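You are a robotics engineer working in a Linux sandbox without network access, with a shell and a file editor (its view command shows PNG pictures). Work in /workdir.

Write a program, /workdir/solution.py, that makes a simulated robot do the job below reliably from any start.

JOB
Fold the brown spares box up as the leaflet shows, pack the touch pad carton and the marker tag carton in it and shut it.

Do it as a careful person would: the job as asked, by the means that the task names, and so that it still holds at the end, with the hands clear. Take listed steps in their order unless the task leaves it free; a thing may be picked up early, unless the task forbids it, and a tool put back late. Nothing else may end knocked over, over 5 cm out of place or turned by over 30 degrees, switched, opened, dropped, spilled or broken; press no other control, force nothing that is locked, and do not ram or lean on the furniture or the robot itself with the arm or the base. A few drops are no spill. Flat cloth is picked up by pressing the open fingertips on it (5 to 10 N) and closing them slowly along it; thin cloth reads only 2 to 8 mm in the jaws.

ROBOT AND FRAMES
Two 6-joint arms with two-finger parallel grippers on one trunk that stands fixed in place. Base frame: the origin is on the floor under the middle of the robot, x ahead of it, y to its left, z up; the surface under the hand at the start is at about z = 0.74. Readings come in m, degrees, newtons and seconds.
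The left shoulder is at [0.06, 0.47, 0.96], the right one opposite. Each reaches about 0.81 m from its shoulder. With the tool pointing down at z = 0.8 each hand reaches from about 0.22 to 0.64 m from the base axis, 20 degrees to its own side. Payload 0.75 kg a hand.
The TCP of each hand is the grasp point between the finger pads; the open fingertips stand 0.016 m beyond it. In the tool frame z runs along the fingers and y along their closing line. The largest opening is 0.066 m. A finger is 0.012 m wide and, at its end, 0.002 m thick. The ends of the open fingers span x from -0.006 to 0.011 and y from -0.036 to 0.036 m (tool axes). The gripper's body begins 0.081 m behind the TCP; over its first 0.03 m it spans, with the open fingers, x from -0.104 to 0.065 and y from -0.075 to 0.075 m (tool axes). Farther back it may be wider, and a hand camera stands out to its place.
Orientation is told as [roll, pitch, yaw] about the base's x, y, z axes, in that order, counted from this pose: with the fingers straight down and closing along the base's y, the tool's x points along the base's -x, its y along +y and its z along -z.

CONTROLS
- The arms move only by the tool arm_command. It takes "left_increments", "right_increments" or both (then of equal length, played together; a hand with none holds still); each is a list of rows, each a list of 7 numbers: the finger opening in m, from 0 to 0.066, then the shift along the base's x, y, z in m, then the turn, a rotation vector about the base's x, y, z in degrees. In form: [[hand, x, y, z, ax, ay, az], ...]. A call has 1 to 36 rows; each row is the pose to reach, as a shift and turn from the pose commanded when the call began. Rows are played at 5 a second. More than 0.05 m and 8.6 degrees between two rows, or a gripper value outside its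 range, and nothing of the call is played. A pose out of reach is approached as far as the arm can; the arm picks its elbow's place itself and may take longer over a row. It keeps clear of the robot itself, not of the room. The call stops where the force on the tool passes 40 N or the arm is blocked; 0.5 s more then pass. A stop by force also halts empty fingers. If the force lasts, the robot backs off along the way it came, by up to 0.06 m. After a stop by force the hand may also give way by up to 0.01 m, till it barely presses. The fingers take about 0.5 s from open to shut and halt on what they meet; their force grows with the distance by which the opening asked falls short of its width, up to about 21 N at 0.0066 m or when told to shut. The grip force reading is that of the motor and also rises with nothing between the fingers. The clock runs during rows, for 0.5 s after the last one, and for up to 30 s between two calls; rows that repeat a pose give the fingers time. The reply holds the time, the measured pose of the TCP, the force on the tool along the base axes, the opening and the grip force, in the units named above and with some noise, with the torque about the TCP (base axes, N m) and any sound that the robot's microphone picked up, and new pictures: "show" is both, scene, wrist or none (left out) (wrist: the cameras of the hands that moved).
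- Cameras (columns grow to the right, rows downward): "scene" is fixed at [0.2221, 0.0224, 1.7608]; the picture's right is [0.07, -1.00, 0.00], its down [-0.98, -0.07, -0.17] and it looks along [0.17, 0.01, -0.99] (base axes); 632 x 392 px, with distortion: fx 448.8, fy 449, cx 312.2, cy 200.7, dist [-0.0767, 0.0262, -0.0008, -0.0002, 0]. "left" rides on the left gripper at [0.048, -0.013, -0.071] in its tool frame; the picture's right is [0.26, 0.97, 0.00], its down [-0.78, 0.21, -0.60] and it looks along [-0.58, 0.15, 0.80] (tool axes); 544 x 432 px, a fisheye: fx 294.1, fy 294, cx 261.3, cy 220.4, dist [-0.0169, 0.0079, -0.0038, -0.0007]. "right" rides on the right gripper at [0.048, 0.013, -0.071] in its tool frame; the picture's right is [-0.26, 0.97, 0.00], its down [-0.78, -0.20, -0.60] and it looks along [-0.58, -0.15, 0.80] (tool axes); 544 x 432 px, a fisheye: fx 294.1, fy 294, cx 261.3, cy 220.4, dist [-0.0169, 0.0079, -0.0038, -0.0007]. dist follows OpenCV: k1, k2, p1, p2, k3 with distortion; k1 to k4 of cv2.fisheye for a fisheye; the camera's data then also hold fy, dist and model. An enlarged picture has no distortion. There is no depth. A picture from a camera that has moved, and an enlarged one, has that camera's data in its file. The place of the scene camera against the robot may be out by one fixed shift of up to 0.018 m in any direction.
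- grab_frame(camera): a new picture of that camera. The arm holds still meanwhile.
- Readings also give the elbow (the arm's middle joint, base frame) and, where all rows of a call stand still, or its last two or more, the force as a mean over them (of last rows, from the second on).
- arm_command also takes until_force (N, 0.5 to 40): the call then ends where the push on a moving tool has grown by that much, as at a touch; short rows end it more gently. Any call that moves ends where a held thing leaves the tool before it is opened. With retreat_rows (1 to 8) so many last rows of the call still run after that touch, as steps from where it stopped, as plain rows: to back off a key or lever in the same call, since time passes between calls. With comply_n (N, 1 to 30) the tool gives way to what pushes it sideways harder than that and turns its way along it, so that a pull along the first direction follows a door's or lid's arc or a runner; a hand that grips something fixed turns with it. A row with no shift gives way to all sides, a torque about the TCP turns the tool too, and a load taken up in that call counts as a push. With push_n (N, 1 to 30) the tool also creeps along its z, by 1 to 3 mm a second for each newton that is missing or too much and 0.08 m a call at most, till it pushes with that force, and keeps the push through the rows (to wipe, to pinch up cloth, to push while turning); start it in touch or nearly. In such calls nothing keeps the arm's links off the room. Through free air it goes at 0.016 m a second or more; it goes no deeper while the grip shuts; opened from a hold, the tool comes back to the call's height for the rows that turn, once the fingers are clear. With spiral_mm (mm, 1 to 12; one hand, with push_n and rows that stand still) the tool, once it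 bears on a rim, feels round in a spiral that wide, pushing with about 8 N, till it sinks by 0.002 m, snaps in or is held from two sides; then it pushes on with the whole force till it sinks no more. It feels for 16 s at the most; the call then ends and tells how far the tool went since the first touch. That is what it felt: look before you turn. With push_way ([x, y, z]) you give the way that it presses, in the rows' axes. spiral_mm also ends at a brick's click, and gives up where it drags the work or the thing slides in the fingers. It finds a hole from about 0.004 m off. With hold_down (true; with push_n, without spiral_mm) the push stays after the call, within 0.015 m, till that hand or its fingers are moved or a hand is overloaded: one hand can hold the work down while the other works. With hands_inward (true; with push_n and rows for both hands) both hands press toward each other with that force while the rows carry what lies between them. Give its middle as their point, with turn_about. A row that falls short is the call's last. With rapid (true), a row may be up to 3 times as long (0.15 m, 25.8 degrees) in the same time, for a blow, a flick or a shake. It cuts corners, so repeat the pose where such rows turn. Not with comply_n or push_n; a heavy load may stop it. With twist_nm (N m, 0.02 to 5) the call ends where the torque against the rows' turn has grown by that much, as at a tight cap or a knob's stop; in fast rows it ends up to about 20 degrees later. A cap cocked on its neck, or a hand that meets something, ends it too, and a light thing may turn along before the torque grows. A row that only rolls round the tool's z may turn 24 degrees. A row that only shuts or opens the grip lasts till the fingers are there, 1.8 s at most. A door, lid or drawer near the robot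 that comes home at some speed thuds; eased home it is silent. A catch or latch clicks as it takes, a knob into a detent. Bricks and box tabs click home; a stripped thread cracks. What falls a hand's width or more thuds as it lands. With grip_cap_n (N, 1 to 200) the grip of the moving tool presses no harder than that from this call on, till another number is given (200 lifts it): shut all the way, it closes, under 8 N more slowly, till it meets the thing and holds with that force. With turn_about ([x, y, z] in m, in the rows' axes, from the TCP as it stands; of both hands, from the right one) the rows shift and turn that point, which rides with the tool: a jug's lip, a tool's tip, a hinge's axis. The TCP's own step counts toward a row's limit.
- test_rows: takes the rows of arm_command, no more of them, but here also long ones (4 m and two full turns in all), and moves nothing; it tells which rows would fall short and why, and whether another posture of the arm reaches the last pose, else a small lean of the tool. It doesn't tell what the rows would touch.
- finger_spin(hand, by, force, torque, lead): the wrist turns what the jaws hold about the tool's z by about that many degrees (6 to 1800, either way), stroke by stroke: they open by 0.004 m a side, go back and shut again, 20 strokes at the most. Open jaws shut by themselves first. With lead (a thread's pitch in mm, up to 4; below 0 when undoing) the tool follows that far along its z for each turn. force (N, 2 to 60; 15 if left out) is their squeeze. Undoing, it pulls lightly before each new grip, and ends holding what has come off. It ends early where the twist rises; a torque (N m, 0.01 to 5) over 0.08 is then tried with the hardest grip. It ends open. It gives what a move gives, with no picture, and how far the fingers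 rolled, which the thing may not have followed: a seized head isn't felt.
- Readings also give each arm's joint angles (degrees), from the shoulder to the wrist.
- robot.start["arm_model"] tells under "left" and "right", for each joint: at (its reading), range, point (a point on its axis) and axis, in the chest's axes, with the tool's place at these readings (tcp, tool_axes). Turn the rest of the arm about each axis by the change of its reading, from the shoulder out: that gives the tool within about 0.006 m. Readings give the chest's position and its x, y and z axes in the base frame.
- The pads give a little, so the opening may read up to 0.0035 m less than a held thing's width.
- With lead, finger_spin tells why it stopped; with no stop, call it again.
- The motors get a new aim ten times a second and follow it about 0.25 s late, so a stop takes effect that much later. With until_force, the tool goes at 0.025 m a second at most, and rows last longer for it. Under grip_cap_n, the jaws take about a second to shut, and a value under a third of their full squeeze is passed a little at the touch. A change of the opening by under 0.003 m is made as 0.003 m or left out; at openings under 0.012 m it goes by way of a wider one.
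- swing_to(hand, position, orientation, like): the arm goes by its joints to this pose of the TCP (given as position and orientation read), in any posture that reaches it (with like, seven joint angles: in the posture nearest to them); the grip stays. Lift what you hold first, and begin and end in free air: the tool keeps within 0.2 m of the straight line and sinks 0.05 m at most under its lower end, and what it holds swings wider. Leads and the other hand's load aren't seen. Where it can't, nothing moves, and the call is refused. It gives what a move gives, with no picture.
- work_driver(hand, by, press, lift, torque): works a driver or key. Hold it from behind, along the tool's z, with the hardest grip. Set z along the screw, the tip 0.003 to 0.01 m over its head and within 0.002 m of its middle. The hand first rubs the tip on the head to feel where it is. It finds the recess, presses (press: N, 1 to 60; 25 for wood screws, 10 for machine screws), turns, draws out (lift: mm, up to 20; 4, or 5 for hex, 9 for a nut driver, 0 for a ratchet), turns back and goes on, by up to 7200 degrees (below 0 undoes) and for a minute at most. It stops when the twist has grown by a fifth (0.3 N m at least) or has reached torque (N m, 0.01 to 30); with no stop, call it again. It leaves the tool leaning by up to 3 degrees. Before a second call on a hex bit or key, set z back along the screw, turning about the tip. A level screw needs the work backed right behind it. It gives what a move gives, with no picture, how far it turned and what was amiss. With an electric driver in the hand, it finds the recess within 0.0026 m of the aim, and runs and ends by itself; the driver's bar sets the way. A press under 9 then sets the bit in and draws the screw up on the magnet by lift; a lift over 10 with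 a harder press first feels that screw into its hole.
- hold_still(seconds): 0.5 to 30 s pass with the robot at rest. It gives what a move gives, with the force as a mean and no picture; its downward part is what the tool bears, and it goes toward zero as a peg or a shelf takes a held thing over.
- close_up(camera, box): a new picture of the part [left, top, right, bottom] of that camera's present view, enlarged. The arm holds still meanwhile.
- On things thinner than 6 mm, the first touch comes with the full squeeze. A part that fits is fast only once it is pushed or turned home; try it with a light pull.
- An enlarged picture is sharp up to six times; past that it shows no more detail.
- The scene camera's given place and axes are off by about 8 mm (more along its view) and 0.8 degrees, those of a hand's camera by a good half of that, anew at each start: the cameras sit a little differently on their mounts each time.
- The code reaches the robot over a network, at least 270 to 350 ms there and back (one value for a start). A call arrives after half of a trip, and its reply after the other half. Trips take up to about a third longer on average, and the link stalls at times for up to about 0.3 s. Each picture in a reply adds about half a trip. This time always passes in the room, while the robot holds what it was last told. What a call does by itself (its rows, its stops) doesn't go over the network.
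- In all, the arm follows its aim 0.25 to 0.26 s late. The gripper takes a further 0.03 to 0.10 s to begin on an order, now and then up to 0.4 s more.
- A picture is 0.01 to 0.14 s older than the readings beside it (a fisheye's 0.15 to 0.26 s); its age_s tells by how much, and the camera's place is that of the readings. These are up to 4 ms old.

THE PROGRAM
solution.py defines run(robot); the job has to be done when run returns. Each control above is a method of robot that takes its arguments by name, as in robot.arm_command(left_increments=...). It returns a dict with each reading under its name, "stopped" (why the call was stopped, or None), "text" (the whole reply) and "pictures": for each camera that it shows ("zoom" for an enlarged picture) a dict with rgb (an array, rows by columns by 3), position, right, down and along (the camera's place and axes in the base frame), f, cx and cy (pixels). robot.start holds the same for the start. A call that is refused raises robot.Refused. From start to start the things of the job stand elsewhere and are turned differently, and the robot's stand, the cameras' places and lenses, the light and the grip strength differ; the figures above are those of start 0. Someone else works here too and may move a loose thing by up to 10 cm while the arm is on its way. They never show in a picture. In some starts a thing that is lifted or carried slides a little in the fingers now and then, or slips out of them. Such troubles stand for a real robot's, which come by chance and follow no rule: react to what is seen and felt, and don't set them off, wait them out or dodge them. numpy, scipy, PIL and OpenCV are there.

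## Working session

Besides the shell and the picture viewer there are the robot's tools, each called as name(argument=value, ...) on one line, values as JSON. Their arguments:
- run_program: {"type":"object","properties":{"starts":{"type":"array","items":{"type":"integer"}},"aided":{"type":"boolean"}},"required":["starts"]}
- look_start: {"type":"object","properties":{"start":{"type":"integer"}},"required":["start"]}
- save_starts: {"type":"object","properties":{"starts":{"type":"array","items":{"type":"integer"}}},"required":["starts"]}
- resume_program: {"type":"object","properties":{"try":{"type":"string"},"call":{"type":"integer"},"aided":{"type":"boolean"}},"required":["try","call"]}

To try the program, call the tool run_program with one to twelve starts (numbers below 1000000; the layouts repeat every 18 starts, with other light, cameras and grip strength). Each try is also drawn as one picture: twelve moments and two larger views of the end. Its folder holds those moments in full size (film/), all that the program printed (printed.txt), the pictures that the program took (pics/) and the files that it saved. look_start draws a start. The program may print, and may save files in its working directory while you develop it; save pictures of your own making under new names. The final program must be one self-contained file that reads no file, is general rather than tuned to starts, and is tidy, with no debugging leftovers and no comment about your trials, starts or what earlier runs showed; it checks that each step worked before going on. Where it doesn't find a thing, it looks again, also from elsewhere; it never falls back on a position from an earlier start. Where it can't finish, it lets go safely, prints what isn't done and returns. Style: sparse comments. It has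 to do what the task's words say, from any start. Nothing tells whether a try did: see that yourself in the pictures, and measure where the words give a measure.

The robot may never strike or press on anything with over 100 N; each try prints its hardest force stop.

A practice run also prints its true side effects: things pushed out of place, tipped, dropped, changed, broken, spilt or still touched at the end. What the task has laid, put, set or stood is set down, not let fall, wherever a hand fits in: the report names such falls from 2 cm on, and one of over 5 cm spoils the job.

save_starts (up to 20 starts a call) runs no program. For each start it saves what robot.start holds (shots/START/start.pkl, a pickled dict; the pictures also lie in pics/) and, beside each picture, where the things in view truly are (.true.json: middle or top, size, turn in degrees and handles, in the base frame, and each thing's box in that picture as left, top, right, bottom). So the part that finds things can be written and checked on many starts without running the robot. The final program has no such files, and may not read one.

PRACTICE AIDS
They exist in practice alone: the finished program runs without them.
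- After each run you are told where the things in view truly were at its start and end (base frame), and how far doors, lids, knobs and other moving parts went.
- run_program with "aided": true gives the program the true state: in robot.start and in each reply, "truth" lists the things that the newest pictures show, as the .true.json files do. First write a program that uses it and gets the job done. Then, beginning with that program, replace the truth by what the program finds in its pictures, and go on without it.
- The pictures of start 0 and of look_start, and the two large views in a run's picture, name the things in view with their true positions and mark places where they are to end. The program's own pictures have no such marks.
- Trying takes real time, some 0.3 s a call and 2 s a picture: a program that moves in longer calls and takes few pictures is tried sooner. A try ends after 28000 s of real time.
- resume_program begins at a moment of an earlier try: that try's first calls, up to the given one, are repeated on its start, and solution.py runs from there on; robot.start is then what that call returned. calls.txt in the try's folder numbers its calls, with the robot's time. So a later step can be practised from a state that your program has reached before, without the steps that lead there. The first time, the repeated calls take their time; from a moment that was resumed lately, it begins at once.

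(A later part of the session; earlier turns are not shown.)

```bash
cd /workdir; cat src/c_model.py src/d_vis.py src/e_eyes.py
```

```text
# Shapes

class Slab:
    """A convex flat piece of a part, with samples along the edges of both its faces."""

    def __init__(self, part, outline, thickness=3):
        corners = np.array(outline, float)
        self.part, self.planes, samples = part, [(0, 0, 1, thickness), (0, 0, -1, 0)], []
        for start, end in zip(corners, np.roll(corners, -1, 0)):
            length = norm(end - start)
            along = (end - start) / length
            out = vec(along[1], -along[0])
            out *= np.sign(out @ (start - corners.mean(0)))
            self.planes.append((*out, 0, out @ start))
            count = int((length - 4) / 5)
            for k in range(count):
                point = start + along * (2 + (length - 4) * (k + 0.5) / count)
                samples += [((*point, z), (*along, 0), (*out, 0), (0, 0, up)) for z, up in ((0, -1), (thickness, 1))]
        self.planes = np.array(self.planes, float)
        self.points, self.along, self.out, self.face = np.array(samples, float).transpose(1, 0, 2)

    def entry(self, eye, targets):
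        """At what part of the way from the eye to each target the slab is met; infinite if never."""
        rate = (targets - eye) @ self.planes[:, :3].T + 1e-12
        at = (self.planes[:, 3] - self.planes[:, :3] @ eye) / rate
        first, last = np.where(rate < 0, at, 0).max(1), np.where(rate > 0, at, np.inf).min(1)
        return np.where(first < last, first, np.inf)


def first_hit(slabs, poses, eye, targets):
    return np.min([slab.entry(poses[slab.part].local(eye), poses[slab.part].local(targets)) for slab in slabs], axis=0)


def mirrored(half):
    return half + [(-x, y) for x, y in half[::-1]]


FLANK = {1: 'far', -1: 'near'}
END = {1: 'back', -1: 'front'}

# Panel: the panel that it hangs on, a point of their crease, and the way it extends from there.
CREASES = {
    'front wall': ('floor', (0, -91.6), (0, -1)),
    'wall top': ('front wall', (0, -139.6), (0, -1)),
    'inner wall': ('wall top', (0, -146.5), (0, -1)),
    'back wall': ('floor', (0, 91.6), (0, 1)),
    'lid': ('back wall', (0, 139.7), (0, 1)),
    'flap': ('lid', (0, 312.8), (0, 1)),
    **{f'{flank} side': ('floor', (86.5 * sx, 0), (sx, 0)) for sx, flank in FLANK.items()},
    **{f'{flank} wing': ('lid', (81.8 * sx, 0), (sx, 0)) for sx, flank in FLANK.items()},
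    **{f'{flank} {end} ear': (f'{flank} side', (0, 88.2 * sy), (0, sy)) for flank in FLANK.values() for sy, end in END.items()},
}
MIDDLE_PANELS = {
    'floor': [(86.5, -91.6), (86.5, 91.6)],
    'front wall': [(88, -139.6), (88, -91.6)],
    'wall top': [(84, -146.5), (84, -139.6)],
    'inner wall': [(81, -193), (83.5, -146.5)],
    'back wall': [(86.7, 91.6), (86.7, 139.7)],
    'lid': [(82.5, 139.7), (82.5, 312.8)],
    'flap': [(77, 312.8), (66, 352.3)],
}
FLANK_PANELS = {
    '{} side': [(86.5, -88.2), (134.8, -88.2), (134.8, 88.2), (86.5, 88.2)],
    '{} front ear': [(90, -88.2), (90, -148.5), (122.5, -148.5), (133, -130), (133, -88.2)],
    '{} back ear': [(90, 88.2), (133, 88.2), (133, 124), (122.5, 143), (90, 143)],
    '{} wing': [(81.8, 146), (88, 147), (95.5, 150.5), (110.6, 167.5), (122, 189), (122, 290.6), (81.8, 305.7)],
    'inner wall': [(30, -193), (33, -196), (62, -196), (65, -193)],
}
BOX_SLABS = [Slab(name, mirrored(half)) for name, half in MIDDLE_PANELS.items()] + [
    Slab(name.format(flank), [(x * sx, y) for x, y in outline])
    for name, outline in FLANK_PANELS.items() for sx, flank in FLANK.items()]


def panels(floor, folds):
    """Pose of each panel, given the floor's pose and the angles of the creases."""
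    poses = {'floor': floor}
    for name, (parent, (x, y), (dx, dy)) in CREASES.items():
        angle, crease = folds.get(name, 0), vec(x, y, 1.5)
        turn = rot(dy * angle, -dx * angle)
        poses[name] = poses[parent] * Pose(crease - turn @ crease, turn)
    return poses


@dataclass
class Carton:
    """Size, and colour as the step in warmth and green from the table's."""
    name: str
    width: float
    length: float
    height: float
    hue: tuple

    def slabs(self):
        x, y = self.width / 2, self.length / 2
        return [Slab('carton', mirrored([(x, -y), (x, y)]), self.height)]


CARD_HUE = (0.8, 0.0)
CARTONS = (Carton('touch pad carton', 52, 115, 19, (-0.55, 0.33)), Carton('marker tag carton', 50, 100, 18, (1.55, 0.05)))


# Pictures

class Picture:
    """A picture with its camera, and its colours as steps in warmth and green from the table's."""

    def __init__(self, data):
        self.data = data
        self.given = Pose(vec(*data['position']) * 1000, np.column_stack([data['right'], data['down'], data['along']]))
        self.camera = self.given
        logs = np.log(cv2.GaussianBlur(data['rgb'].astype(np.float32), (0, 0), 0.7) + 4)
        self.light = logs.mean(2)
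        colour = np.dstack([logs[..., 0] - logs[..., 2], logs[..., 1] - (logs[..., 0] + logs[..., 2]) / 2])
        self.colour = colour - self.table_colour(colour[self.light > np.log(60)][::5])
        self.table = (np.linalg.norm(self.colour, axis=2) < 0.13) & (self.light > np.log(40))

    @staticmethod
    def table_colour(samples):
        """The bluest colour that covers a fair part of the picture."""
        samples = samples[abs(samples[:, 1] - 0.03) < 0.1]
        for warmth in np.arange(-0.6, -0.02, 0.02):
            if (abs(samples[:, 0] - warmth) < 0.04).sum() > 800:
                for _ in range(4):
                    colour = np.median(samples[abs(samples[:, 0] - warmth) < 0.08], axis=0)
                    warmth = colour[0]
                return colour
        return vec(-0.2, 0.03)

    def share(self, hue):
        """How far each pixel's colour lies from the table's (0) toward a hue (1), and where it is that hue."""
        share = self.colour @ hue / norm(hue) ** 2
        aside = abs(self.colour @ (-hue[1], hue[0])) / norm(hue)
        return share, (share > 0.62) & (share < 1.5) & (aside < 0.08 + 0.08 * norm(hue)) & (self.light > np.log(25))

    def project(self, points, camera=None):
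        data = self.data
        x, y, z = np.moveaxis((camera or self.camera).local(points), -1, 0)
        k = data.get('dist')
        if data.get('model') == 'fisheye':
            radius = np.hypot(x, y) + 1e-9
            angle = np.minimum(np.arctan2(radius, z), 1.4)
            scale = angle * np.polyval([*k[::-1], 1], angle ** 2) / radius
            x, y = x * scale, y * scale
        else:
            x, y = x / np.maximum(z, 1), y / np.maximum(z, 1)
            if k is not None:
                r2 = np.minimum(x * x + y * y, 2)
                scale = 1 + r2 * (k[0] + r2 * (k[1] + r2 * k[4]))
                x, y = (x * scale + 2 * k[2] * x * y + k[3] * (r2 + 2 * x * x),
                        y * scale + 2 * k[3] * x * y + k[2] * (r2 + 2 * y * y))
        return np.stack([data['cx'] + data['f'] * x, data['cy'] + data.get('fy', data['f']) * y], axis=-1)

    def at(self, image, points):
        return sample(image, self.project(points), 0)


def sample(image, pixels, order=1):
    return map_coordinates(image.astype(np.float32), [pixels[..., 1], pixels[..., 0]], order=order)


def unit(vectors):
    return vectors / (np.linalg.norm(vectors, axis=-1, keepdims=True) + 1e-12)


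class Contour:
    """The samples of a shape's outline against the table that a camera sees."""

    def __init__(self, picture, camera, slabs, poses):
        rows = []
        for index, slab in enumerate(slabs):
            pose = poses[slab.part]
            sight = pose.local(camera.p) - slab.points
            rim = (sight * slab.out).sum(1) * (sight * slab.face).sum(1) < 0
            away = unit(np.cross(slab.along, sight))
            away *= np.sign((away * (slab.out + slab.face)).sum(1, keepdims=True))
            rows.append(np.column_stack([np.full(len(rim), index), slab.points, pose.world(slab.points),
                                         slab.along @ pose.R.T, away @ pose.R.T])[rim])
        index, local, points, along, away = np.split(np.vstack(rows), [1, 4, 7, 10], axis=1)
        pixels = picture.project(points, camera)
        normals = unit(picture.project(points + along, camera) - pixels)[:, ::-1] * (1, -1)
        scale = (normals * (picture.project(points + away, camera) - pixels)).sum(1, keepdims=True)
        seen = (pixels > 4).all(1) & (pixels < vec(*picture.table.shape[::-1]) - 5).all(1)
        for offset in (0.3, 2, 5):
            seen &= np.isinf(first_hit(slabs, poses, camera.p, points + away * offset / abs(scale)))
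        self.picture = picture
        self.index, self.local = index[seen, 0].astype(int), local[seen]
        self.pixels, self.normals = pixels[seen], (normals * np.sign(scale))[seen]

    def match(self, hue, reach):
        """Looks across the outline, up to reach pixels either way, for a step from the hue to the table."""
        share, inside = self.picture.share(hue)
        offsets = np.arange(-reach - 3, reach + 3.1, 0.5)
        line = self.pixels[:, None] + self.normals[:, None] * offsets[:, None]
        level, inside, table = sample(share, line), sample(inside, line, 0), sample(self.picture.table, line, 0)
        step = (level[:, 3:-9] - level[:, 9:-3]) * inside[:, :-12] * table[:, 12:] * (1 - 0.2 * abs(offsets[6:-6]) / reach)
        best, rows = step.argmax(1), np.arange(len(step))[:, None]
        near = best[:, None] + np.arange(13)
        slope = np.maximum(-np.diff(level[rows, near], axis=1), 0) ** 2 + 1e-12
        self.shift = (slope * (offsets[near[:, 1:]] - 0.25)).sum(1) / slope.sum(1)
        self.found = step.max(1, initial=0) > 0.3

    def misfit(self, camera, turns, shifts):
        """Pixels by which the outline misses the steps found, with each slab turned and shifted as given."""
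        index, use = self.index[self.found], self.found
        pixels = self.picture.project(shifts[index] + np.einsum('nij,nj->ni', turns[index], self.local[use]), camera)
        return ((pixels - self.pixels[use]) * self.normals[use]).sum(1) - self.shift[use]


def fit_edges(pictures, slabs, hue, predict, spread, reaches, further=lambda change: ()):
    """Finds the change, of about the given spread, at which predict's cameras and poses match the pictures."""
    change, contours = np.zeros(len(spread)), []
    for reach in reaches:
        cameras, poses = predict(change * spread)
        contours = [Contour(picture, camera, slabs, poses) for picture, camera in zip(pictures, cameras)]
        for contour in contours:
            contour.match(hue, reach)

        def misfit(guess):
            moved, placed = predict(guess * spread)
            turns, shifts = (np.array([getattr(placed[slab.part], key) for slab in slabs]) for key in 'Rp')
            error = np.concatenate([contour.misfit(camera, turns, shifts) for contour, camera in zip(contours, moved)])
            return np.r_[np.sign(error) * np.sqrt(np.log1p((error * 4 / reach) ** 2)), guess, further(guess * spread)]

        change = least_squares(misfit, change, method='lm', max_nfev=4 * (len(change) + 1)).x
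    return change * spread, contours


def table_grid(x, y, half, cell, z=TABLE):
    steps = np.arange(-half, half + 0.1, cell)
    return np.dstack([*np.meshgrid(x + steps, y + steps, indexing='ij'), np.full((len(steps),) * 2, z)])


def search_box(picture, pose, folds, turns):
    """Coarse pose of the box anywhere within reach, from its shape in a view of the whole table."""
    cell, grid = 5, table_grid(400, 0, 650, 5)
    seen = picture.at(picture.share(CARD_HUE)[1], grid) - picture.at(picture.table, grid)
    patch = table_grid(*pose.p[:2], 380, cell)
    shape = np.isfinite(first_hit(BOX_SLABS, panels(pose, folds), picture.camera.p, patch.reshape(-1, 3)))
    shape = shape.reshape(patch.shape[:2]).astype(np.float32)
    shape = 2 * shape - cv2.dilate(shape, np.ones((9, 9)))
    middle, found = len(shape) // 2, []
    for turn in turns:
        turned = cv2.warpAffine(shape, cv2.getRotationMatrix2D((middle, middle), turn, 1), shape.shape)
        _, score, _, (col, row) = cv2.minMaxLoc(cv2.matchTemplate(seen, turned, cv2.TM_CCORR))
        found.append((score / abs(shape).sum(), *grid[row + middle, col + middle, :2], heading(pose.R[:, 0]) + turn))
    score, *place = max(found)
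    return Pose.on_table(*place) if score > 0.25 else None


def search_carton(picture, carton):
    """Coarse pose of a carton from its coloured rim, or None."""
    grid = table_grid(400, -100, 500, 2, TABLE + carton.height * 0.7)
    rim = picture.at(picture.share(carton.hue)[1], grid).astype(np.uint8)
    _, labels, stats, _ = cv2.connectedComponentsWithStats(cv2.dilate(rim, np.ones((9, 9))))
    for label in np.argsort(-stats[1:, cv2.CC_STAT_AREA])[:3] + 1:
        middle, size, angle = cv2.minAreaRect(grid[(labels == label) & (rim > 0), :2].astype(np.float32))
        if abs(min(size) - carton.width) < 16 and abs(max(size) - carton.length) < 20:
            return Pose.on_table(*middle, angle + 90 * (size[0] > size[1]))
    return None


def clutter(picture):
    """Points all over whatever stands on the table."""
    grid = table_grid(400, 0, 600, 5)
    table = picture.at(picture.table, grid).astype(np.uint8)
    outline = cv2.convexHull(cv2.findNonZero(cv2.morphologyEx(table, cv2.MORPH_OPEN, np.ones((9, 9)))))
    top = cv2.erode(cv2.fillConvexPoly(np.zeros_like(table), outline, 1), np.ones((9, 9)))
    taken = cv2.morphologyEx(top * (1 - table), cv2.MORPH_OPEN, np.ones((3, 3)))
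    return grid[::2, ::2][taken[::2, ::2] > 0]


# Looking

# TCP, lean toward x and y, and yaw of the left hand's views of the flat blank; the right hand's are mirrored.
CALIBRATION_VIEWS = (
    ((340, 200, 140), 10, 0, -90), ((440, 290, 160), 0, 35, -60), ((470, 130, 120), 0, 40, -90),
    ((400, 130, 110), -35, 0, 0), ((330, 170, 220), 0, 10, 0), ((420, 130, 110), 20, 10, 60),
    ((440, 250, 180), -30, 40, 115), ((420, 250, 130), 15, 30, 140),
)
ARM_SPREAD = vec(1, 1, 1, 2, 2, 3, 3, 3, 3, 0.3, 0.3, 1, 1, 1)
MOUNT_SPREAD = vec(3, 3, 3, 0.5, 0.5, 0.5)
SCENE_SPREAD = vec(12, 12, 12, 0.8, 0.8, 0.8)
FINGER_CORNERS = np.array([(8.5, -33.1, 16), (8.5, 33.1, 16)])


def finger_corners(pictures):
    """Pixels of the open fingertips' inner corners, which stay dark in all pictures of a hand."""
    first, corners = pictures[0], []
    light = np.exp(np.max([picture.light for picture in pictures], axis=0))
    for inward, guess in zip((0.4, -0.4), first.project(FINGER_CORNERS, first.seat)):
        window = guess + np.dstack(np.meshgrid(*[np.arange(-32, 32, 0.25)] * 2))
        level = sample(light, window)
        dark = window[level < np.percentile(level, 5) * 0.55 + np.percentile(level, 70) * 0.45]
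        corners.append(dark[np.argmax(dark @ (inward, -1))])
    return np.array(corners)


def slid(pose, change):
    return pose * Pose((change[0], change[1], 0), rot(z=change[2]))


class Eyes:
    """Takes pictures and knows where the cameras truly are."""

    def __init__(self, robot, arms):
        self.robot, self.arms = robot, arms
        self.mount = {camera: np.zeros(6) for camera in ('left', 'right', 'scene')}
        self.scene = self.develop('scene', robot.start['pictures']['scene'])

    @staticmethod
    def place(picture, error, mount):
        """True pose of a picture's camera, given the errors of its arm and of its mount."""
        if picture.source == 'scene':
            return Pose(picture.given.p + mount[:3], rot(*mount[3:]) @ picture.given.R)
        return true_tool(picture.source, picture.joints, error) * picture.seat.nudged(mount)

    def develop(self, source, data):
        picture = Picture(data)
        picture.source = source
        if source in HANDS:
            picture.joints = joints(source, self.arms.reading(source))
            picture.seat = self.arms.reading(source).inverse() * picture.given
        return self.recall(picture)

    def recall(self, picture):
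        picture.camera = self.place(picture, self.arms.error.get(picture.source), self.mount[picture.source])
        return picture

    def from_hands(self, ways, **options):
        """Moves the hands, lets them settle and returns their pictures."""
        self.arms.go({hand: [*own[:-1], replace(own[-1], wait=2)] for hand, own in ways.items()}, show=True, **options)
        return [self.develop(hand, self.arms.reply['pictures'][hand]) for hand in ways]

    def overview(self):
        self.arms.go({hand: [BASE.way((300, 500 * side, 260), leaning(0, 0, -10 * side), 66, free=True, wait=2)]
                      for hand, side in HANDS.items()}, cap=200)
        return self.develop('scene', self.robot.grab_frame(camera='scene')['pictures']['scene'])

    def close_up(self, points):
        """Enlarged scene picture that holds the points."""
        pixels, size = self.recall(self.scene).project(points), vec(*self.scene.table.shape[::-1])
        corners = np.clip([pixels.min(0) - 12, pixels.max(0) + 12], 0, size - 1)
        reply = self.robot.close_up(camera='scene', box=[int(v) for v in corners.ravel()])
        return self.develop('scene', reply['pictures']['zoom'])

    def calibrate(self, blank):
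        """Fits joint offsets and camera mounts to views of the flat blank; returns its pose, or None."""
        pictures = [self.close_up(blank.world([(x, y, 0) for x in (-135, 135) for y in (-196, 352)]))]
        for (x, y, z), to_x, to_y, yaw in CALIBRATION_VIEWS:
            pictures += self.from_hands({hand: [BASE.way((x, y * side, z), leaning(to_x, to_y * side, yaw * side), 66, free=True)]
                                         for hand, side in HANDS.items()})
        return self.adjust(blank, pictures)

    def adjust(self, blank, pictures):
        views = {hand: [picture for picture in pictures if picture.source == hand] for hand in HANDS}
        corners = {hand: finger_corners(own) for hand, own in views.items()}

        def split(change):
            errors = dict(zip(HANDS, change[3:31].reshape(2, 14)))
            return slid(blank, change), errors, dict(zip(self.mount, change[31:].reshape(3, 6)))

        def predict(change):
            pose, errors, mounts = split(change)
            return [self.place(p, errors.get(p.source), mounts[p.source]) for p in pictures], panels(pose, {})

        def fingers(change):
            mounts = split(change)[2]
            return np.ravel([own[0].project(FINGER_CORNERS, own[0].seat.nudged(mounts[hand])) - corners[hand]
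                             for hand, own in views.items()])

        spread = np.r_[20, 20, 2, ARM_SPREAD, ARM_SPREAD, MOUNT_SPREAD, MOUNT_SPREAD, SCENE_SPREAD]
        change, contours = fit_edges(pictures, BOX_SLABS, CARD_HUE, predict, spread, (60, 36, 18, 8, 4, 3), fingers)
        shifts = [abs(contour.shift[contour.found]) for contour in contours]
        self.contours = contours
        if sum(len(shift) > 30 and np.median(shift) < 1.2 for shift in shifts) < 0.7 * len(pictures):
            return None
        pose, self.arms.error, self.mount = split(change)
        return pose
```

```bash
cd /workdir; cat src/f_job.py
```

```text
# The job

WORK_PLACE = Pose.on_table(395, 35, 0)
ACROSS = pointing((0, 0, -1), (-1, 0, 0))
BLANK_HULL = ConvexHull(mirrored([(83, -196), (135, -148), (135, 143), (122, 305), (66, 352)])).equations
SIDE_WIDTH = 48.3
NEAREST_X = 265


def toward_shoulder(hand, point):
    """Orientation for touching a point from above, leaning as much as its distance needs."""
    away = (point - shoulder(hand))[:2]
    lean = np.interp(norm(away), (280, 400, 480, 640), (-15, 8, 8, 30))
    return rot(z=heading(away)) @ rot(y=-lean) @ DOWN


def off_blank(blank, points):
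    """How far each point lies outside the flat blank."""
    return (blank.local(points)[:, :2] @ BLANK_HULL[:, :2].T + BLANK_HULL[:, 2]).max(1)


def room_round(blank, things):
    return off_blank(blank, things).min(initial=99)


def distances(things, point):
    return np.linalg.norm((things - point)[:, :2], axis=1)


def drag_route(start, things):
    """Poses of the flat blank on a way to the work place that keeps off the things, and where to press on it."""
    places = [Pose((dx, dy, 0)) * WORK_PLACE for dx in (0, -15) for dy in range(0, 41, 10)]
    goal = max(places, key=lambda place: min(room_round(place, things), 15) - norm(place.p - WORK_PLACE.p) / 10)
    turn = np.clip(wrap(-heading(start.R[:, 0])), -70, 70)
    goal = Pose(goal.p, start.turned(turn).R)
    axis = start.R.T @ rot(z=-turn / 2)[:, 1]
    for middle, half in ((135, 160), (100, 130), (55, 115)):
        spots = {hand: vec(0, middle, 3) + half * side * axis for hand, side in HANDS.items()}
        if abs(half * axis[0]) < 62 and start.world(spots['left'])[0] > 275:
            break
    shifts = [vec(dx, dy, 0) for dx in range(-90, 91, 30) for dy in range(-30, 91, 30)]
    routes = []
    for stops in [[start, goal]] + [[start, Pose(start.p + s, start.R), Pose(start.p + s, goal.R), goal] for s in shifts]:
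        route = [between(a, b, part) for a, b in zip(stops, stops[1:]) for part in np.arange(1, 7) / 6]
        if all(pose.world(spot)[0] > 275 for pose in route for spot in spots.values()) or len(stops) == 2:
            length = sum(norm(a.p - b.p) for a, b in zip(stops, stops[1:]))
            routes.append((min(min(room_round(pose, things) for pose in route[2:]), 8) - length / 100 - len(stops), route))
    return max(routes, key=lambda scored: scored[0])[1], spots


class Job:
    def __init__(self, robot):
        self.arms = Arms(robot)
        self.eyes = Eyes(robot, self.arms)
        self.go = self.arms.go
        self.box, self.home, self.folds = WORK_PLACE, WORK_PLACE, dict.fromkeys(CREASES, 0.0)
        self.things = np.zeros((0, 3))

    # Knowing the state

    def find_blank(self):
        for _ in range(3):
            overview = self.eyes.overview()
            blank = search_box(overview, WORK_PLACE, {}, range(-180, 180, 3))
            blank = blank and self.eyes.calibrate(blank)
            if blank:
                self.box = blank
                things = clutter(self.eyes.recall(overview))
                self.things = things[off_blank(blank, things) > 12]
                return
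        raise Trouble('the flat blank was not found')

    def survey(self):
        def view(y, z, lean):
            return [Pose(self.box.p).way((-72, y, z), leaning(0, lean), 66, free=True)]

        pictures = self.eyes.from_hands({'left': view(330, 310, 30), 'right': view(-245, 248, -30)}, cap=200)
        pictures.append(self.eyes.close_up(self.box.world([(x, y, z) for x in (-140, 140) for y in (-200, 355) for z in (0, 120)])))
        self.measure(pictures)

    def measure(self, pictures):
        pass

    def approach(self, ways):
        pictures = self.eyes.from_hands(ways, cap=200)

    def let_go(self):
        """Eases and opens both hands, and draws them back clear of the work."""
        ways = {}
        for hand in HANDS:
            here = replace(self.arms.here(hand), opening=min(self.arms.gap(hand) + 25, 66))
            back = replace(here, point=here.point - 50 * here.R[:, 2], step=10)
            ways[hand] = [here.raised(2, wait=3), back, back.raised(max(TABLE + 130 - back.point[2], 0))]
        self.go(ways, cap=200)

    # Steps

    def drag(self):
        route, spots = drag_route(self.box, self.things)

        def press(hand, point, height=0, **how):
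            return Pose().way(point + vec(0, 0, height), toward_shoulder(hand, point), 0, **how)

        def stroke(hand):
            points = [pose.world(spots[hand]) for pose in [self.box] + route]
            travel = points[-1] - points[-7]
            points.append(points[-1] + unit(travel) * min(9 + 0.2 * norm(travel), 0.8 * norm(travel)))
            ways = [press(hand, points[0], 15, wait=1), press(hand, points[0], force=(0, 0, -8), step=5)]
            ways += [press(hand, end, force=5 * unit(end - start) + vec(0, 0, -8), step=8) for start, end in zip(points, points[1:])]
            return ways + [press(hand, points[-1], height) for height in (0, 30, 90)]

        self.approach({hand: [press(hand, self.box.world(spots[hand]), 85, free=True)] for hand in HANDS})
        self.go({hand: stroke(hand) for hand in HANDS})
        self.box = self.home = route[-1]

    def prise_side(self, sx):
        """Gets a side off the table: one hand pinches its edge up a little, then the other rolls it higher."""
        lifter, roller = ('left', 'right')[::sx]
        press, level, start = (0, 0, -20), -3.2, -1.5

        def lift(tilt, opening, z=2, **how):
            return self.box.turned(90 - 90 * sx).way((72.5, 68, z), rot(y=-tilt) @ ACROSS, opening, 1, **how)

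        def roll(tilt, opening, z=2, x=81, **how):
            R = rot(y=-tilt) @ rot(x=np.interp(tilt, (3, 22), (25, 8))) @ ACROSS
            return self.box.turned(90 - 90 * sx).way((x, -68, z), R, opening, 1, across=8.5, **how)

        def edge(angle, tilt):
            """The side's edge as seen from the finger on the floor: along the jaws and across them."""
            return vec(5.5 + SIDE_WIDTH * cos(angle), SIDE_WIDTH * sin(angle) - 3) @ rot(z=tilt)[:2, :2]

        def span(tilt):
            return edge(brentq(lambda angle: edge(angle, tilt)[1] - edge(8, start)[1], -12, tilt + 46), tilt)[0]

        self.approach({lifter: [lift(level, 66, 120, free=True), lift(level, 66, 60)],
                       roller: [roll(start, 58, 120, free=True), roll(start, 58, 60)]})
        self.go({lifter: [lift(level, 66, 15, wait=2), lift(level, 66, 3, step=4), lift(level, 66, force=press)],
                 roller: [roll(start, 58, 15), roll(start, 58, 3, step=4), roll(start, 58, force=press)]})
        self.go({lifter: [lift(level, 0, gap=62, wait=5, force=press)]}, cap=7)
        self.go({lifter: [lift(tilt, 0, gap=self.arms.gap(lifter), force=press, wait=tilt < 0)
                          for tilt in (-2.8, -2.4, -2, -1.6, -1.2, -0.8, -0.4, 0, 1, 2, 3)]})
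        if sx * self.box.local(self.arms.tip(lifter, -1))[0] < 129:
            raise Trouble('the edge slipped off the finger')
        self.go({roller: [roll(start, 0, gap=53, wait=5, force=press)]}, cap=8)
        self.go({lifter: [lift(3, 66, 3, wait=1), lift(3, 66, 30), self.box.turned(90 - 90 * sx).way((71, 170, 120), ACROSS, 66)]})
        slack = self.arms.gap(roller) - span(start)
        for tilts in np.split(np.linspace(start, 50, 24)[1:], [7]):
            if self.arms.gap(roller) < 30:
                raise Trouble('the edge slipped off the finger')
            self.go({roller: [roll(tilt, 0, gap=span(tilt) + slack, force=press) for tilt in tilts]})
        x = sx * self.box.local(self.arms.tip(roller, 1, 8.5))[0]
        self.go({roller: [roll(25, 0, x=x, gap=self.arms.gap(roller) + 1, force=(0, 0, -12)),
                          roll(25, 62, 6, x, wait=2), roll(20, 62, 90, x)]})
        self.folds[f'{FLANK[sx]} side'] = 25

    def raise_side(self, sx, aim=147):
        """Pushes a side well past upright, since it springs back, while the other hand holds the floor down."""
        pusher, holder = ('left', 'right')[::sx]
        R, y = rot(x=-20) @ ACROSS, 22

        def frame():
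            return self.box.turned(90 - 90 * sx)

        def hold(z, push=0, press=0, **how):
            return frame().way((-40, -35, z), leaning(-15, -26), 0, force=(push, 0, -press), **how)

        def outside(z, **how):
            return frame().way((142, y, z), R, 40, -1, **how)

        def under(angle):
            point = (86 + SIDE_WIDTH * cos(angle), y, np.interp(angle, (25, 45, 80), (6, 15, 30)))
            return frame().way(point, R, 40, -1, force=(-min(angle / 8, 6), 0, 1), step=5)

        def spring(angle):
            return 0.049 * angle + 1.2 + np.interp(angle, (135, 150), (0, 7))

        def over(angle, force, **how):
            inward, radius = vec(-sin(angle), 0, cos(angle)), np.interp(angle, (90, 125), (33, 40))
            point = vec(86.5 + radius * cos(angle), y, 2.5 + radius * sin(angle)) - 1.5 * inward
            return frame().way(point, R, 40, -1, force=force * inward, **how)

        self.approach({holder: [hold(100, free=True), hold(55)], pusher: [outside(120, free=True), outside(60)]})
        self.go({holder: [hold(15), hold(4, step=5), hold(2, 0, 22)], pusher: [outside(30), outside(6, wait=1), under(25)]})
        self.go({holder: [hold(2, 3, 22), hold(2, 4, 22)],
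                 pusher: [under(angle) for angle in (35, 45, 55, 65, 80)] + [over(90, spring(90), step=5)]})
        self.go({pusher: [over(angle, spring(angle), step=5) for angle in np.linspace(95, aim, 10)]})
        force = spring(aim)
        for _ in range(2):
            tip = frame().local(self.arms.tip(pusher, -1))
            short = aim - heading((tip[0] - 86.5, tip[2] - 2.5)) - 2
            if short < 3:
                break
            force += min(0.6 * short, 3)
            self.go({pusher: [over(aim, force, wait=1)]})
        self.arms.dwell(5)
        self.go({holder: [hold(2, 2, 22), hold(2, 0, 22)],
                 pusher: [over(angle, spring(angle) / 4, step=8) for angle in (130, 110, 90, 75)] + [over(75, 0).raised(70)]})
        self.go({holder: [hold(20), hold(110)]})
        self.folds[f'{FLANK[sx]} side'] = 88

    def fold_ear(self, sx, sy, gap=27):
        """Sweeps an ear round with one finger and pinches it toward its side, which the other hand holds."""
        pusher, holder = ('left', 'right')[::sy]
        flat = pointing((0, 0, -1), (sy, 0, 0))
        R = rot(x=(-25 if (sx, sy) == (1, -1) else -15) * sy) @ flat

        def hold(z, opening, **how):
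            point = ((86.5 + 0.05 * z) * sx, -58 if sy > 0 else 42, z)
            return self.box.way(point, rot(y=3 * sx) @ rot(x=22 * sy) @ flat, opening, **how)

        def sweep(angle, opening, **how):
            along, inward = vec(-sx * sin(angle), sy * cos(angle), 0), vec(-sx * cos(angle), -sy * sin(angle), 0)
            finger = 1.5 + 11 * abs(sin(angle)) + 9 * max(cos(angle), 0)
            point = vec(88.5 * sx, 88.2 * sy, 48) + 32 * along - finger * inward
            return self.box.way(point, R, opening, -sx * sy, depth=21, force=(angle + 30) / 120 * inward, **how)

        def jaws(x, y, z, opening, **how):
            return self.box.way((x * sx, y * sy, z), R, opening, depth=21, **how)

        self.approach({holder: [hold(110, 36, free=True), hold(70, 36)],
                       pusher: [sweep(-35, 0).raised(80, free=True), sweep(-35, 0).raised(45)]})
        self.go({holder: [hold(10, 36, step=10), hold(10, 0, wait=4), hold(7, 0, force=(0, 0, -14))], pusher: [sweep(-35, 0)]})
        self.go({pusher: [sweep(angle, np.interp(angle, (10, 55), (0, 66)), step=7, gradual=True) for angle in range(-25, 116, 10)]
                 + [jaws(67, 62, 48, 46, gradual=True, step=5), jaws(90 - gap / 2, 62, 48, gap, gradual=True, step=2, wait=3)]})
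        self.arms.dwell(4)
        self.go({pusher: [jaws(70, 62, 48, 50, gradual=True, step=4), jaws(65, 72, 48, 66, step=5),
                          jaws(62, 104, 53, 66, step=8), jaws(62, 104, 120, 66)]})
        self.go({holder: [hold(9, 0), hold(9, 30, wait=2), hold(90, 30)]})
        self.folds[f'{FLANK[sx]} {END[sy]} ear'] = 88

    def roll_front(self):
        """Lifts the front wall, rolls the inner wall over the ears and squeezes it home."""
        def hold(z, opening, tilt=0, **how):
            tilted = self.box * Pose((0, 91.6, 0), rot(x=-tilt))
            return tilted.way((-86.5, -56.6, z), rot(x=-14) @ ACROSS, opening, **how)

        def fork(y, z, lean, opening, **how):
            return self.box.way((0, y, z), rot(x=lean) @ DOWN, opening, 1, **how)

        def lift(angle, out=0, **how):
            """One finger on the inner wall's outside and, where that is curled already, the other on the front wall's."""
            poses, lean = panels(Pose(), {**curl, 'front wall': angle}), np.interp(angle, (20, 85), (52, 45))
            point, wall = poses['inner wall'].world((0, -181.6, 0)), poses['front wall']
            opening = max(wall.local(point)[2] / sin(angle + 90 - lean) + out / 4, np.interp(angle, (45, 85), (0, 46)))
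            return fork(*point[1:], lean, min(opening, 66), depth=-out, force=(0, 2 * sin(angle), 2 * cos(angle)), gradual=True, **how)

        def roll(angle):
            top, lean = np.interp(angle, (0, 45, 76, 114), (0, 34, 64, 98)), np.interp(angle, (60, 90, 130), (45, 33, 13))
            onward, force = vec(cos(angle), -sin(angle)), np.interp(angle, (0, 45, 110), (1.5, 3, 5))
            y, z = vec(-91.6, 49.6) + 6.9 * vec(sin(top), cos(top)) + 39 * vec(sin(angle), cos(angle)) - 1.5 * onward
            opening = np.clip((y + 93) / cos(lean), 46 * (angle < 80), 64)
            return fork(y, z, lean, opening, force=(0, max(force * onward[0], 1), force * onward[1]), step=6, gradual=True)

        def astride(y, z, opening, press=0, **how):
            return self.box.way((0, y, z), DOWN, opening, force=(0, 0, -press), **how)

        start, curl = self.folds['front wall'], {name: self.folds[name] for name in ('wall top', 'inner wall')}
        if start < 25:
            curl = {}
            self.approach({'left': [hold(110, 36, free=True), hold(70, 36)], 'right': [fork(-222, 110, 52, 0, free=True)]})
            self.go({'left': [hold(10, 36, step=10), hold(10, 0, wait=4)] + [hold(10, 0, tilt) for tilt in (4, 8, 12, 16)]})
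            self.go({'right': [fork(-222, 58, 52, 0), fork(-177, 27, 52, 0, step=10)]})
            self.go({'left': [hold(10, 0, tilt) for tilt in (12, 8, 4, 0)] + [hold(7, 0, force=(0, 0, -16))]})
        else:
            self.approach({'left': [hold(110, 36, free=True), hold(70, 36)], 'right': [lift(start - 8, 70).raised(20, free=True)]})
            self.go({'left': [hold(10, 36, step=10), hold(10, 0, wait=4), hold(7, 0, force=(0, 0, -16))]})
            self.go({'right': [lift(start - 8, 50), lift(start - 8, 20, step=8)]})
        self.go({'right': [lift(angle, step=8) for angle in np.linspace(max(start, 20), 84, 9)]})
        self.go({'right': [roll(angle) for angle in (15, 30, 45, 60, 75, 90, 105, 120, 130) if angle > min(sum(curl.values()), 125)]})
        self.go({'right': [astride(-76, 16, 33, 6, step=3, gradual=True), astride(-78.5, 11, 28, 6, step=3, gradual=True, wait=1)]})
        self.go({'right': [astride(-84, 11, 0, 2, step=3, wait=4), astride(-88, 11, 0, wait=3)]})
        if self.arms.gap('right') > 12:
            self.go({'right': [astride(-78.5, 11, 28, wait=2), astride(-78.5, 7, 28, 8, step=3, wait=2)]})
            self.go({'right': [astride(-84, 7, 0, 2, step=3, wait=4), astride(-88, 7, 0, wait=3)]})
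        for squeeze, press in ((13, 24), (10, 26)):
            if 'click' not in self.arms.heard:
                self.go({'right': [astride(-88, 9, 0, 12), astride(-88, 4, 0, press, step=2, wait=3), astride(-88, 7, 0)]}, cap=squeeze)
        self.go({'right': [astride(-88, 7, 40, wait=3), astride(-88, 100, 40)]})
        self.go({'left': [hold(9, 0), hold(9, 30, wait=2), hold(90, 30)]})
        self.folds.update({'front wall': 90, 'wall top': 85, 'inner wall': 95})

    def seat_front(self):
        """Presses the rolled wall down, so that its tabs click into the floor."""
        def top(z, press=0, **how):
            return self.box.way((0, -81, z), rot(x=12) @ pointing((0, 0, -1), (1, 0, 0)), 50, force=(0, 0, -press), **how)

        self.approach({'right': [top(110, free=True)]})
        self.go({'right': [top(62, wait=1), top(52, 8, step=4, wait=2), top(52, 16, wait=2), top(56), top(110)]})

    def hold_front(self, z, opening, tilt=0, **how):
        return (self.box * Pose((0, -93, 0), rot(x=tilt))).way((0, 4.8, z), DOWN, opening, **how)

    def raise_back(self):
        """Tips the box so that a finger gets under the lid, and swings lid and back wall upright."""
        def under(y, z, push=0, **how):
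            return self.box.way((np.interp(y, (200, 330), (0, -25)), y, z), rot(x=-58) @ DOWN, 0, force=(0, -push, 0), **how)

        def arc(angle, **how):
            radius = np.interp(angle, (13, 35, 50, 70, 86), (232, 222, 200, 170, 140))
            return under(91.6 + radius * cos(angle), 1.5 + radius * sin(angle), **how)

        hold = self.hold_front
        self.approach({'right': [hold(110, 44, free=True), hold(75, 44)], 'left': [under(400, 120, free=True)]})
        self.go({'right': [hold(12, 44, step=10), hold(12, 0, wait=4)]})
        self.box = self.home
        self.go({'right': [hold(12, 0, step=5)] + [hold(12, 0, tilt) for tilt in (5, 10, 15, 20, 24)]})
        self.go({'left': [under(385, 85), arc(13, step=10)]})
        self.go({'right': [hold(12, 0, tilt) for tilt in (18, 12, 6, 0)] + [hold(9, 0, force=(0, 0, -14))]})
        self.go({'left': [arc(angle, step=12) for angle in range(20, 87, 6)]
                 + [under(103, 70, 2, step=10), under(102, 50, 3, step=5), under(94, 42, 5, step=4, wait=2)]})
        self.arms.dwell(5)
        self.go({'left': [under(125, 35, step=8), under(200, 60), under(330, 140), under(390, 170), under(390, 270)]})
        self.go({'right': [hold(11, 0), hold(11, 40, wait=2), hold(100, 40)]})
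        self.folds['back wall'] = 38

    def fold_wing(self, sx, aim=151):
        """Pinches a wing and rolls it far over its crease, while the other hand holds the box."""
        def grip(angle, opening, out=0, **how):
            slant = np.interp(angle, (20, 90), (0, 28))
            wing = panels(self.box, self.folds)['lid'] * Pose((81.8 * sx, 278, 1.5), rot(y=-angle * sx))
            return wing.way((27 * sx, 0, 0), rot(z=-slant * sx) @ pointing((0, -1, 0), (0, 0, sx)), opening, depth=-out, **how)

        hold, start = self.hold_front, self.folds[f'{FLANK[sx]} wing']
        self.approach({'right': [hold(110, 44, free=True), hold(75, 44)], 'left': [grip(start, 60, 100, free=True), grip(start, 60, 60)]})
        self.go({'right': [hold(12, 44, step=10), hold(12, 0, wait=4), hold(9, 0, force=(0, 0, -14))],
                 'left': [grip(start, 60, step=10), grip(start, 0, wait=5)]})
        self.go({'left': [grip(angle, 0, turn=7) for angle in np.linspace(start, aim, 11)[1:]]})
        self.arms.dwell(5)
        self.go({'left': [grip(angle, 0, turn=7) for angle in (130, 110, 90)] + [grip(90, 30, wait=3), grip(90, 30, 100)]})
        self.go({'right': [hold(11, 0), hold(11, 40, wait=2), hold(100, 40)]})
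        self.folds[f'{FLANK[sx]} wing'] = 85

    def fold_flap(self, aim=110):
        """Bends the flap past square; it springs half way back, which later holds the lid shut."""
        def grip(angle, y, opening, give=0, **how):
            folds = {'back wall': self.folds['back wall'] - give / 2, 'lid': self.folds['lid'] - give / 2, 'flap': angle}
            return panels(self.box, folds)['flap'].way((0, y, 1.5), pointing((0, -1, 0), (0, 0, -1)), opening, **how)

        hold, start = self.hold_front, self.folds['flap']
        give = max(self.folds['back wall'] + self.folds['lid'] - 36, 0)
        self.approach({'right': [hold(110, 44, free=True), hold(75, 44)], 'left': [grip(start, 410, 60, free=True), grip(start, 385, 60)]})
        self.go({'right': [hold(12, 44, step=10), hold(12, 0, wait=4), hold(9, 0, force=(0, 0, -14))],
                 'left': [grip(start, 322, 60, step=10), grip(start, 322, 0, wait=5)]})
        self.go({'left': [grip(start + (aim - start) * part, 322, 0, give * part) for part in np.arange(1, 8) / 7]})
        self.go({'left': [grip(56 + (aim - 56) * part, 322, 0, give * part) for part in (0.67, 0.33, 0)]
                 + [grip(56, 322, 30, wait=3), grip(56, 395, 30)]})
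        self.go({'right': [hold(11, 0), hold(11, 40, wait=2), hold(100, 40)]})
        self.folds['flap'] = 56

    def find_carton(self, carton):
        pass

    def check_carton(self, carton, pose, pictures):
        return pose

    def carry_plan(self, pose, slot):
        """The best way to take a carton to its slot: its ease, the carton's frame and the tool's orientation in that."""
        others, plans = self.things[distances(self.things, pose.p) > 80], []
        for turn, flip, pitch in product((0, 180), (1, -1), (20, 26)):
            source, R = pose.turned(turn), rot(x=pitch) @ pointing((0, 0, -1), (flip, 0, 0))
            stops = [(between(source, slot, part), 80) for part in np.linspace(0, 1, 9)] + [(source, 5), (slot, 8)]
            ease = min(margin('right', frame.way((0, 0, z), R, 0)) for frame, z in stops)
            ease = min(ease, (source.world(R @ (0, 0, -100))[0] - NEAREST_X) / 2)
            room = distances(others, source.world((0, -110 - 20 * flip, 0))).min(initial=99)
            plans.append((min(ease, 8) + min(room, 40) / 10 - pitch / 10, ease, source, R))
        return max(plans, key=lambda plan: plan[0])[1:]

    def fetch(self, carton, pose):
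        """Draws a carton nearer with a fingertip on its top."""
        others = self.things[distances(self.things, pose.p) > 80]
        others = np.vstack([others, self.box.world([(x, -93, 0) for x in range(-90, 91, 30)])])

        def worth(goal):
            room = min(distances(others, pose.p + (goal - pose.p) * part).min() for part in (0.25, 0.5, 0.75, 1))
            return min(room, 75) - norm(goal - pose.p) / 10

        def press(point, z, **how):
            return Pose().way(point + vec(0, 0, carton.height + z), toward_shoulder('right', point), 0, **how)

        goal = max((vec(x, y, TABLE) for x in range(360, 481, 20) for y in range(-300, -179, 20)), key=worth)
        self.go({'right': [press(pose.p, 70, free=True), press(pose.p, 12), press(pose.p, -1, force=(0, 0, -5), step=4),
                           press(goal, -1, force=2 * unit(goal - pose.p) + vec(0, 0, -5), step=8), press(goal, 90)]}, cap=200)

    def pack(self, carton, x):
        """Takes a carton by its width and sets it down in the box."""
        slot = self.box * Pose((x, 0, 0))
        pose = self.find_carton(carton)
        ease, source, R = self.carry_plan(pose, slot)
        if ease < 0:
            self.fetch(carton, pose)
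            pose = self.find_carton(carton)
            ease, source, R = self.carry_plan(pose, slot)

        def at(frame, z, opening, **how):
            return frame.way((0, 0, z), R, opening, **how)

        for _ in range(3):
            pictures = self.eyes.from_hands({'right': [at(source, 130, 66, free=True), at(source, 80, 66)]}, cap=200)
            seen = self.check_carton(carton, source, pictures)
            moved, source = norm(seen.p - source.p) > 12, seen
            if not moved:
                break
        self.go({'right': [at(source, 40, 66), at(source, 6, 66, step=8), at(source, 6, 0, wait=5)]}, cap=14)
        width = self.arms.gap('right')
        self.go({'right': [at(source, 80, 0, step=12), at(slot, 80, 0), at(slot, 30, 0, step=10), at(slot, 8.5, 0, step=4, wait=1)]},
                carrying=True)
        self.go({'right': [at(slot, 8.5, width + 6, wait=3), at(slot, 40, width + 6, step=8), at(slot, 100, width + 6)]})

    def behind_lid(self, back, lid, reach, lean, **how):
        """The left hand's upper finger on the outside of the lid, so far from its crease."""
        point = panels(Pose(), {'back wall': back, 'lid': lid})['lid'].world((0, 139.7 + reach, -0.5))
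        return self.box.way(point - (np.interp(reach, (120, 250), (0, 30)), 0, 0), rot(x=-lean) @ DOWN, 56, -1, **how)

    def shut(self):
        """Swings the lid over with one hand, bends its flap in with the other and presses it down."""
        R, lid = rot(x=55) @ DOWN, self.behind_lid

        def hook(y, z, **how):
            return self.box.way((0, -86.5 + y, 52 + z), R, 12, 1, **how)

        def swing(angle):
            force = min(2 + angle / 5, 5) * vec(0, -cos(angle), -sin(angle))
            return lid(90, angle, 42, np.interp(angle, (0, 60), (62, 45)), force=force, step=4)

        def backstop(push=0):
            return lid(90, 62, 42, 45, force=(0, -1 - push, -5))

        def fork(gape, flap, out=0, extra=1, push=0, **how):
            """One finger behind the flap and the other on the lid, which gapes by the given angle."""
            poses = panels(Pose(), {'back wall': 90, 'lid': 90 - gape, 'flap': flap})
            point, up = poses['flap'].world((0, 336.8, 0)), -poses['lid'].R[:, 2]
            opening = (poses['lid'].world((0, 300, 0)) - point) @ up / (R[:, 1] @ up)
            return self.box.way(point, R, opening + extra, -1, depth=-out, force=(0, push, -1), gradual=True, **how)

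        start, flap = max(self.folds['back wall'], 38), self.folds['flap']
        self.approach({'right': [hook(-30, 50, free=True)], 'left': [lid(15, 0, 260, 62).raised(z, free=True) for z in (130, 50)]})
        self.go({'right': [hook(-12, 10), hook(0, 5, step=5), hook(0, 0, force=(0, 0, -12), step=3)],
                 'left': [lid(20, 0, 250, 62), lid(start - 8, 0, 160, 62, step=12)]})
        self.go({'left': [lid(back, 0, np.interp(back, (40, 50, 65, 80, 90), (160, 150, 120, 75, 45)), 62, step=12)
                          for back in np.linspace(start, 90, 9)]})
        self.go({'left': [swing(angle) for angle in (10, 20, 30, 38, 46, 54, 62)] + [backstop()]})
        self.go({'right': [hook(0, 3, step=3), hook(-45, 10, step=10), fork(28, flap, 40, 14), fork(28, flap, 12, 14, step=10),
                           fork(28, flap, 0, 8, step=4)]})
        for stage in (((28, flap + 10), (28, 78)), ((27, 90), (25, 102)), ((19, 102), (14, 102), (10, 102))):
            pushes = [min((angle - flap) / 5, 8) for _, angle in stage]
            self.go({'right': [fork(*angles, push=push, step=4) for angles, push in zip(stage, pushes)],
                     'left': [backstop(push) for push in pushes]})
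        self.go({'right': [fork(10, 94, push=3, step=3), fork(10, 88, extra=5, step=3), fork(10, 88, 8, 8).raised(15), fork(10, 88, 30, 8).raised(40)],
                 'left': [backstop(3), backstop()]})
        self.go({'left': [lid(90, 40, 60, 45), lid(90, 0, 80, 45)]})
        self.folds.update({'back wall': 88, 'lid': 82, 'flap': 92})

    def reopen(self):
        """Draws the lid back by its flap, so that the flap can be bent anew."""
        def draw(part, height=0, **how):
            folds = {name: self.folds[name] + (goal - self.folds[name]) * part for name, goal in (('back wall', 10), ('lid', 5))}
            edge = panels(Pose(), {**self.folds, **folds})['flap'].world((0, 352, 3))
            return self.box.way(edge + vec(0, -8, height - 20), rot(x=-15) @ DOWN, 0, **how)

        hold = self.hold_front
        self.approach({'right': [hold(110, 44, free=True), hold(75, 44)], 'left': [draw(-0.1, 70, free=True)]})
        self.go({'right': [hold(12, 44, step=10), hold(12, 0, wait=4), hold(9, 0, force=(0, 0, -14))], 'left': [draw(-0.1)]})
        self.go({'left': [draw(part, step=12) for part in np.linspace(0, 1, 11)]})
        self.arms.dwell(4)
        self.go({'left': [draw(part, step=12) for part in np.linspace(0.9, 0.4, 6)] + [draw(0.4, 70)]})
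        self.go({'right': [hold(11, 0), hold(11, 40, wait=2), hold(100, 40)]})
        self.folds.update({'back wall': 28, 'lid': 22})

    def press_lid(self):
        """Presses the lid down till the other finger meets the front wall."""
        def level(z, press=0, **how):
            return self.box.way((0, -87, z), DOWN, 30, -1, force=(0, 0, -press), **how)

        self.approach({'right': [level(140, free=True)]})
        self.go({'right': [level(95), level(60, 4, step=5), level(52, 8, step=3), level(52, 12, wait=3), level(56), level(110)]})
        self.folds.update({'back wall': 89, 'lid': 90, 'flap': 88})
```

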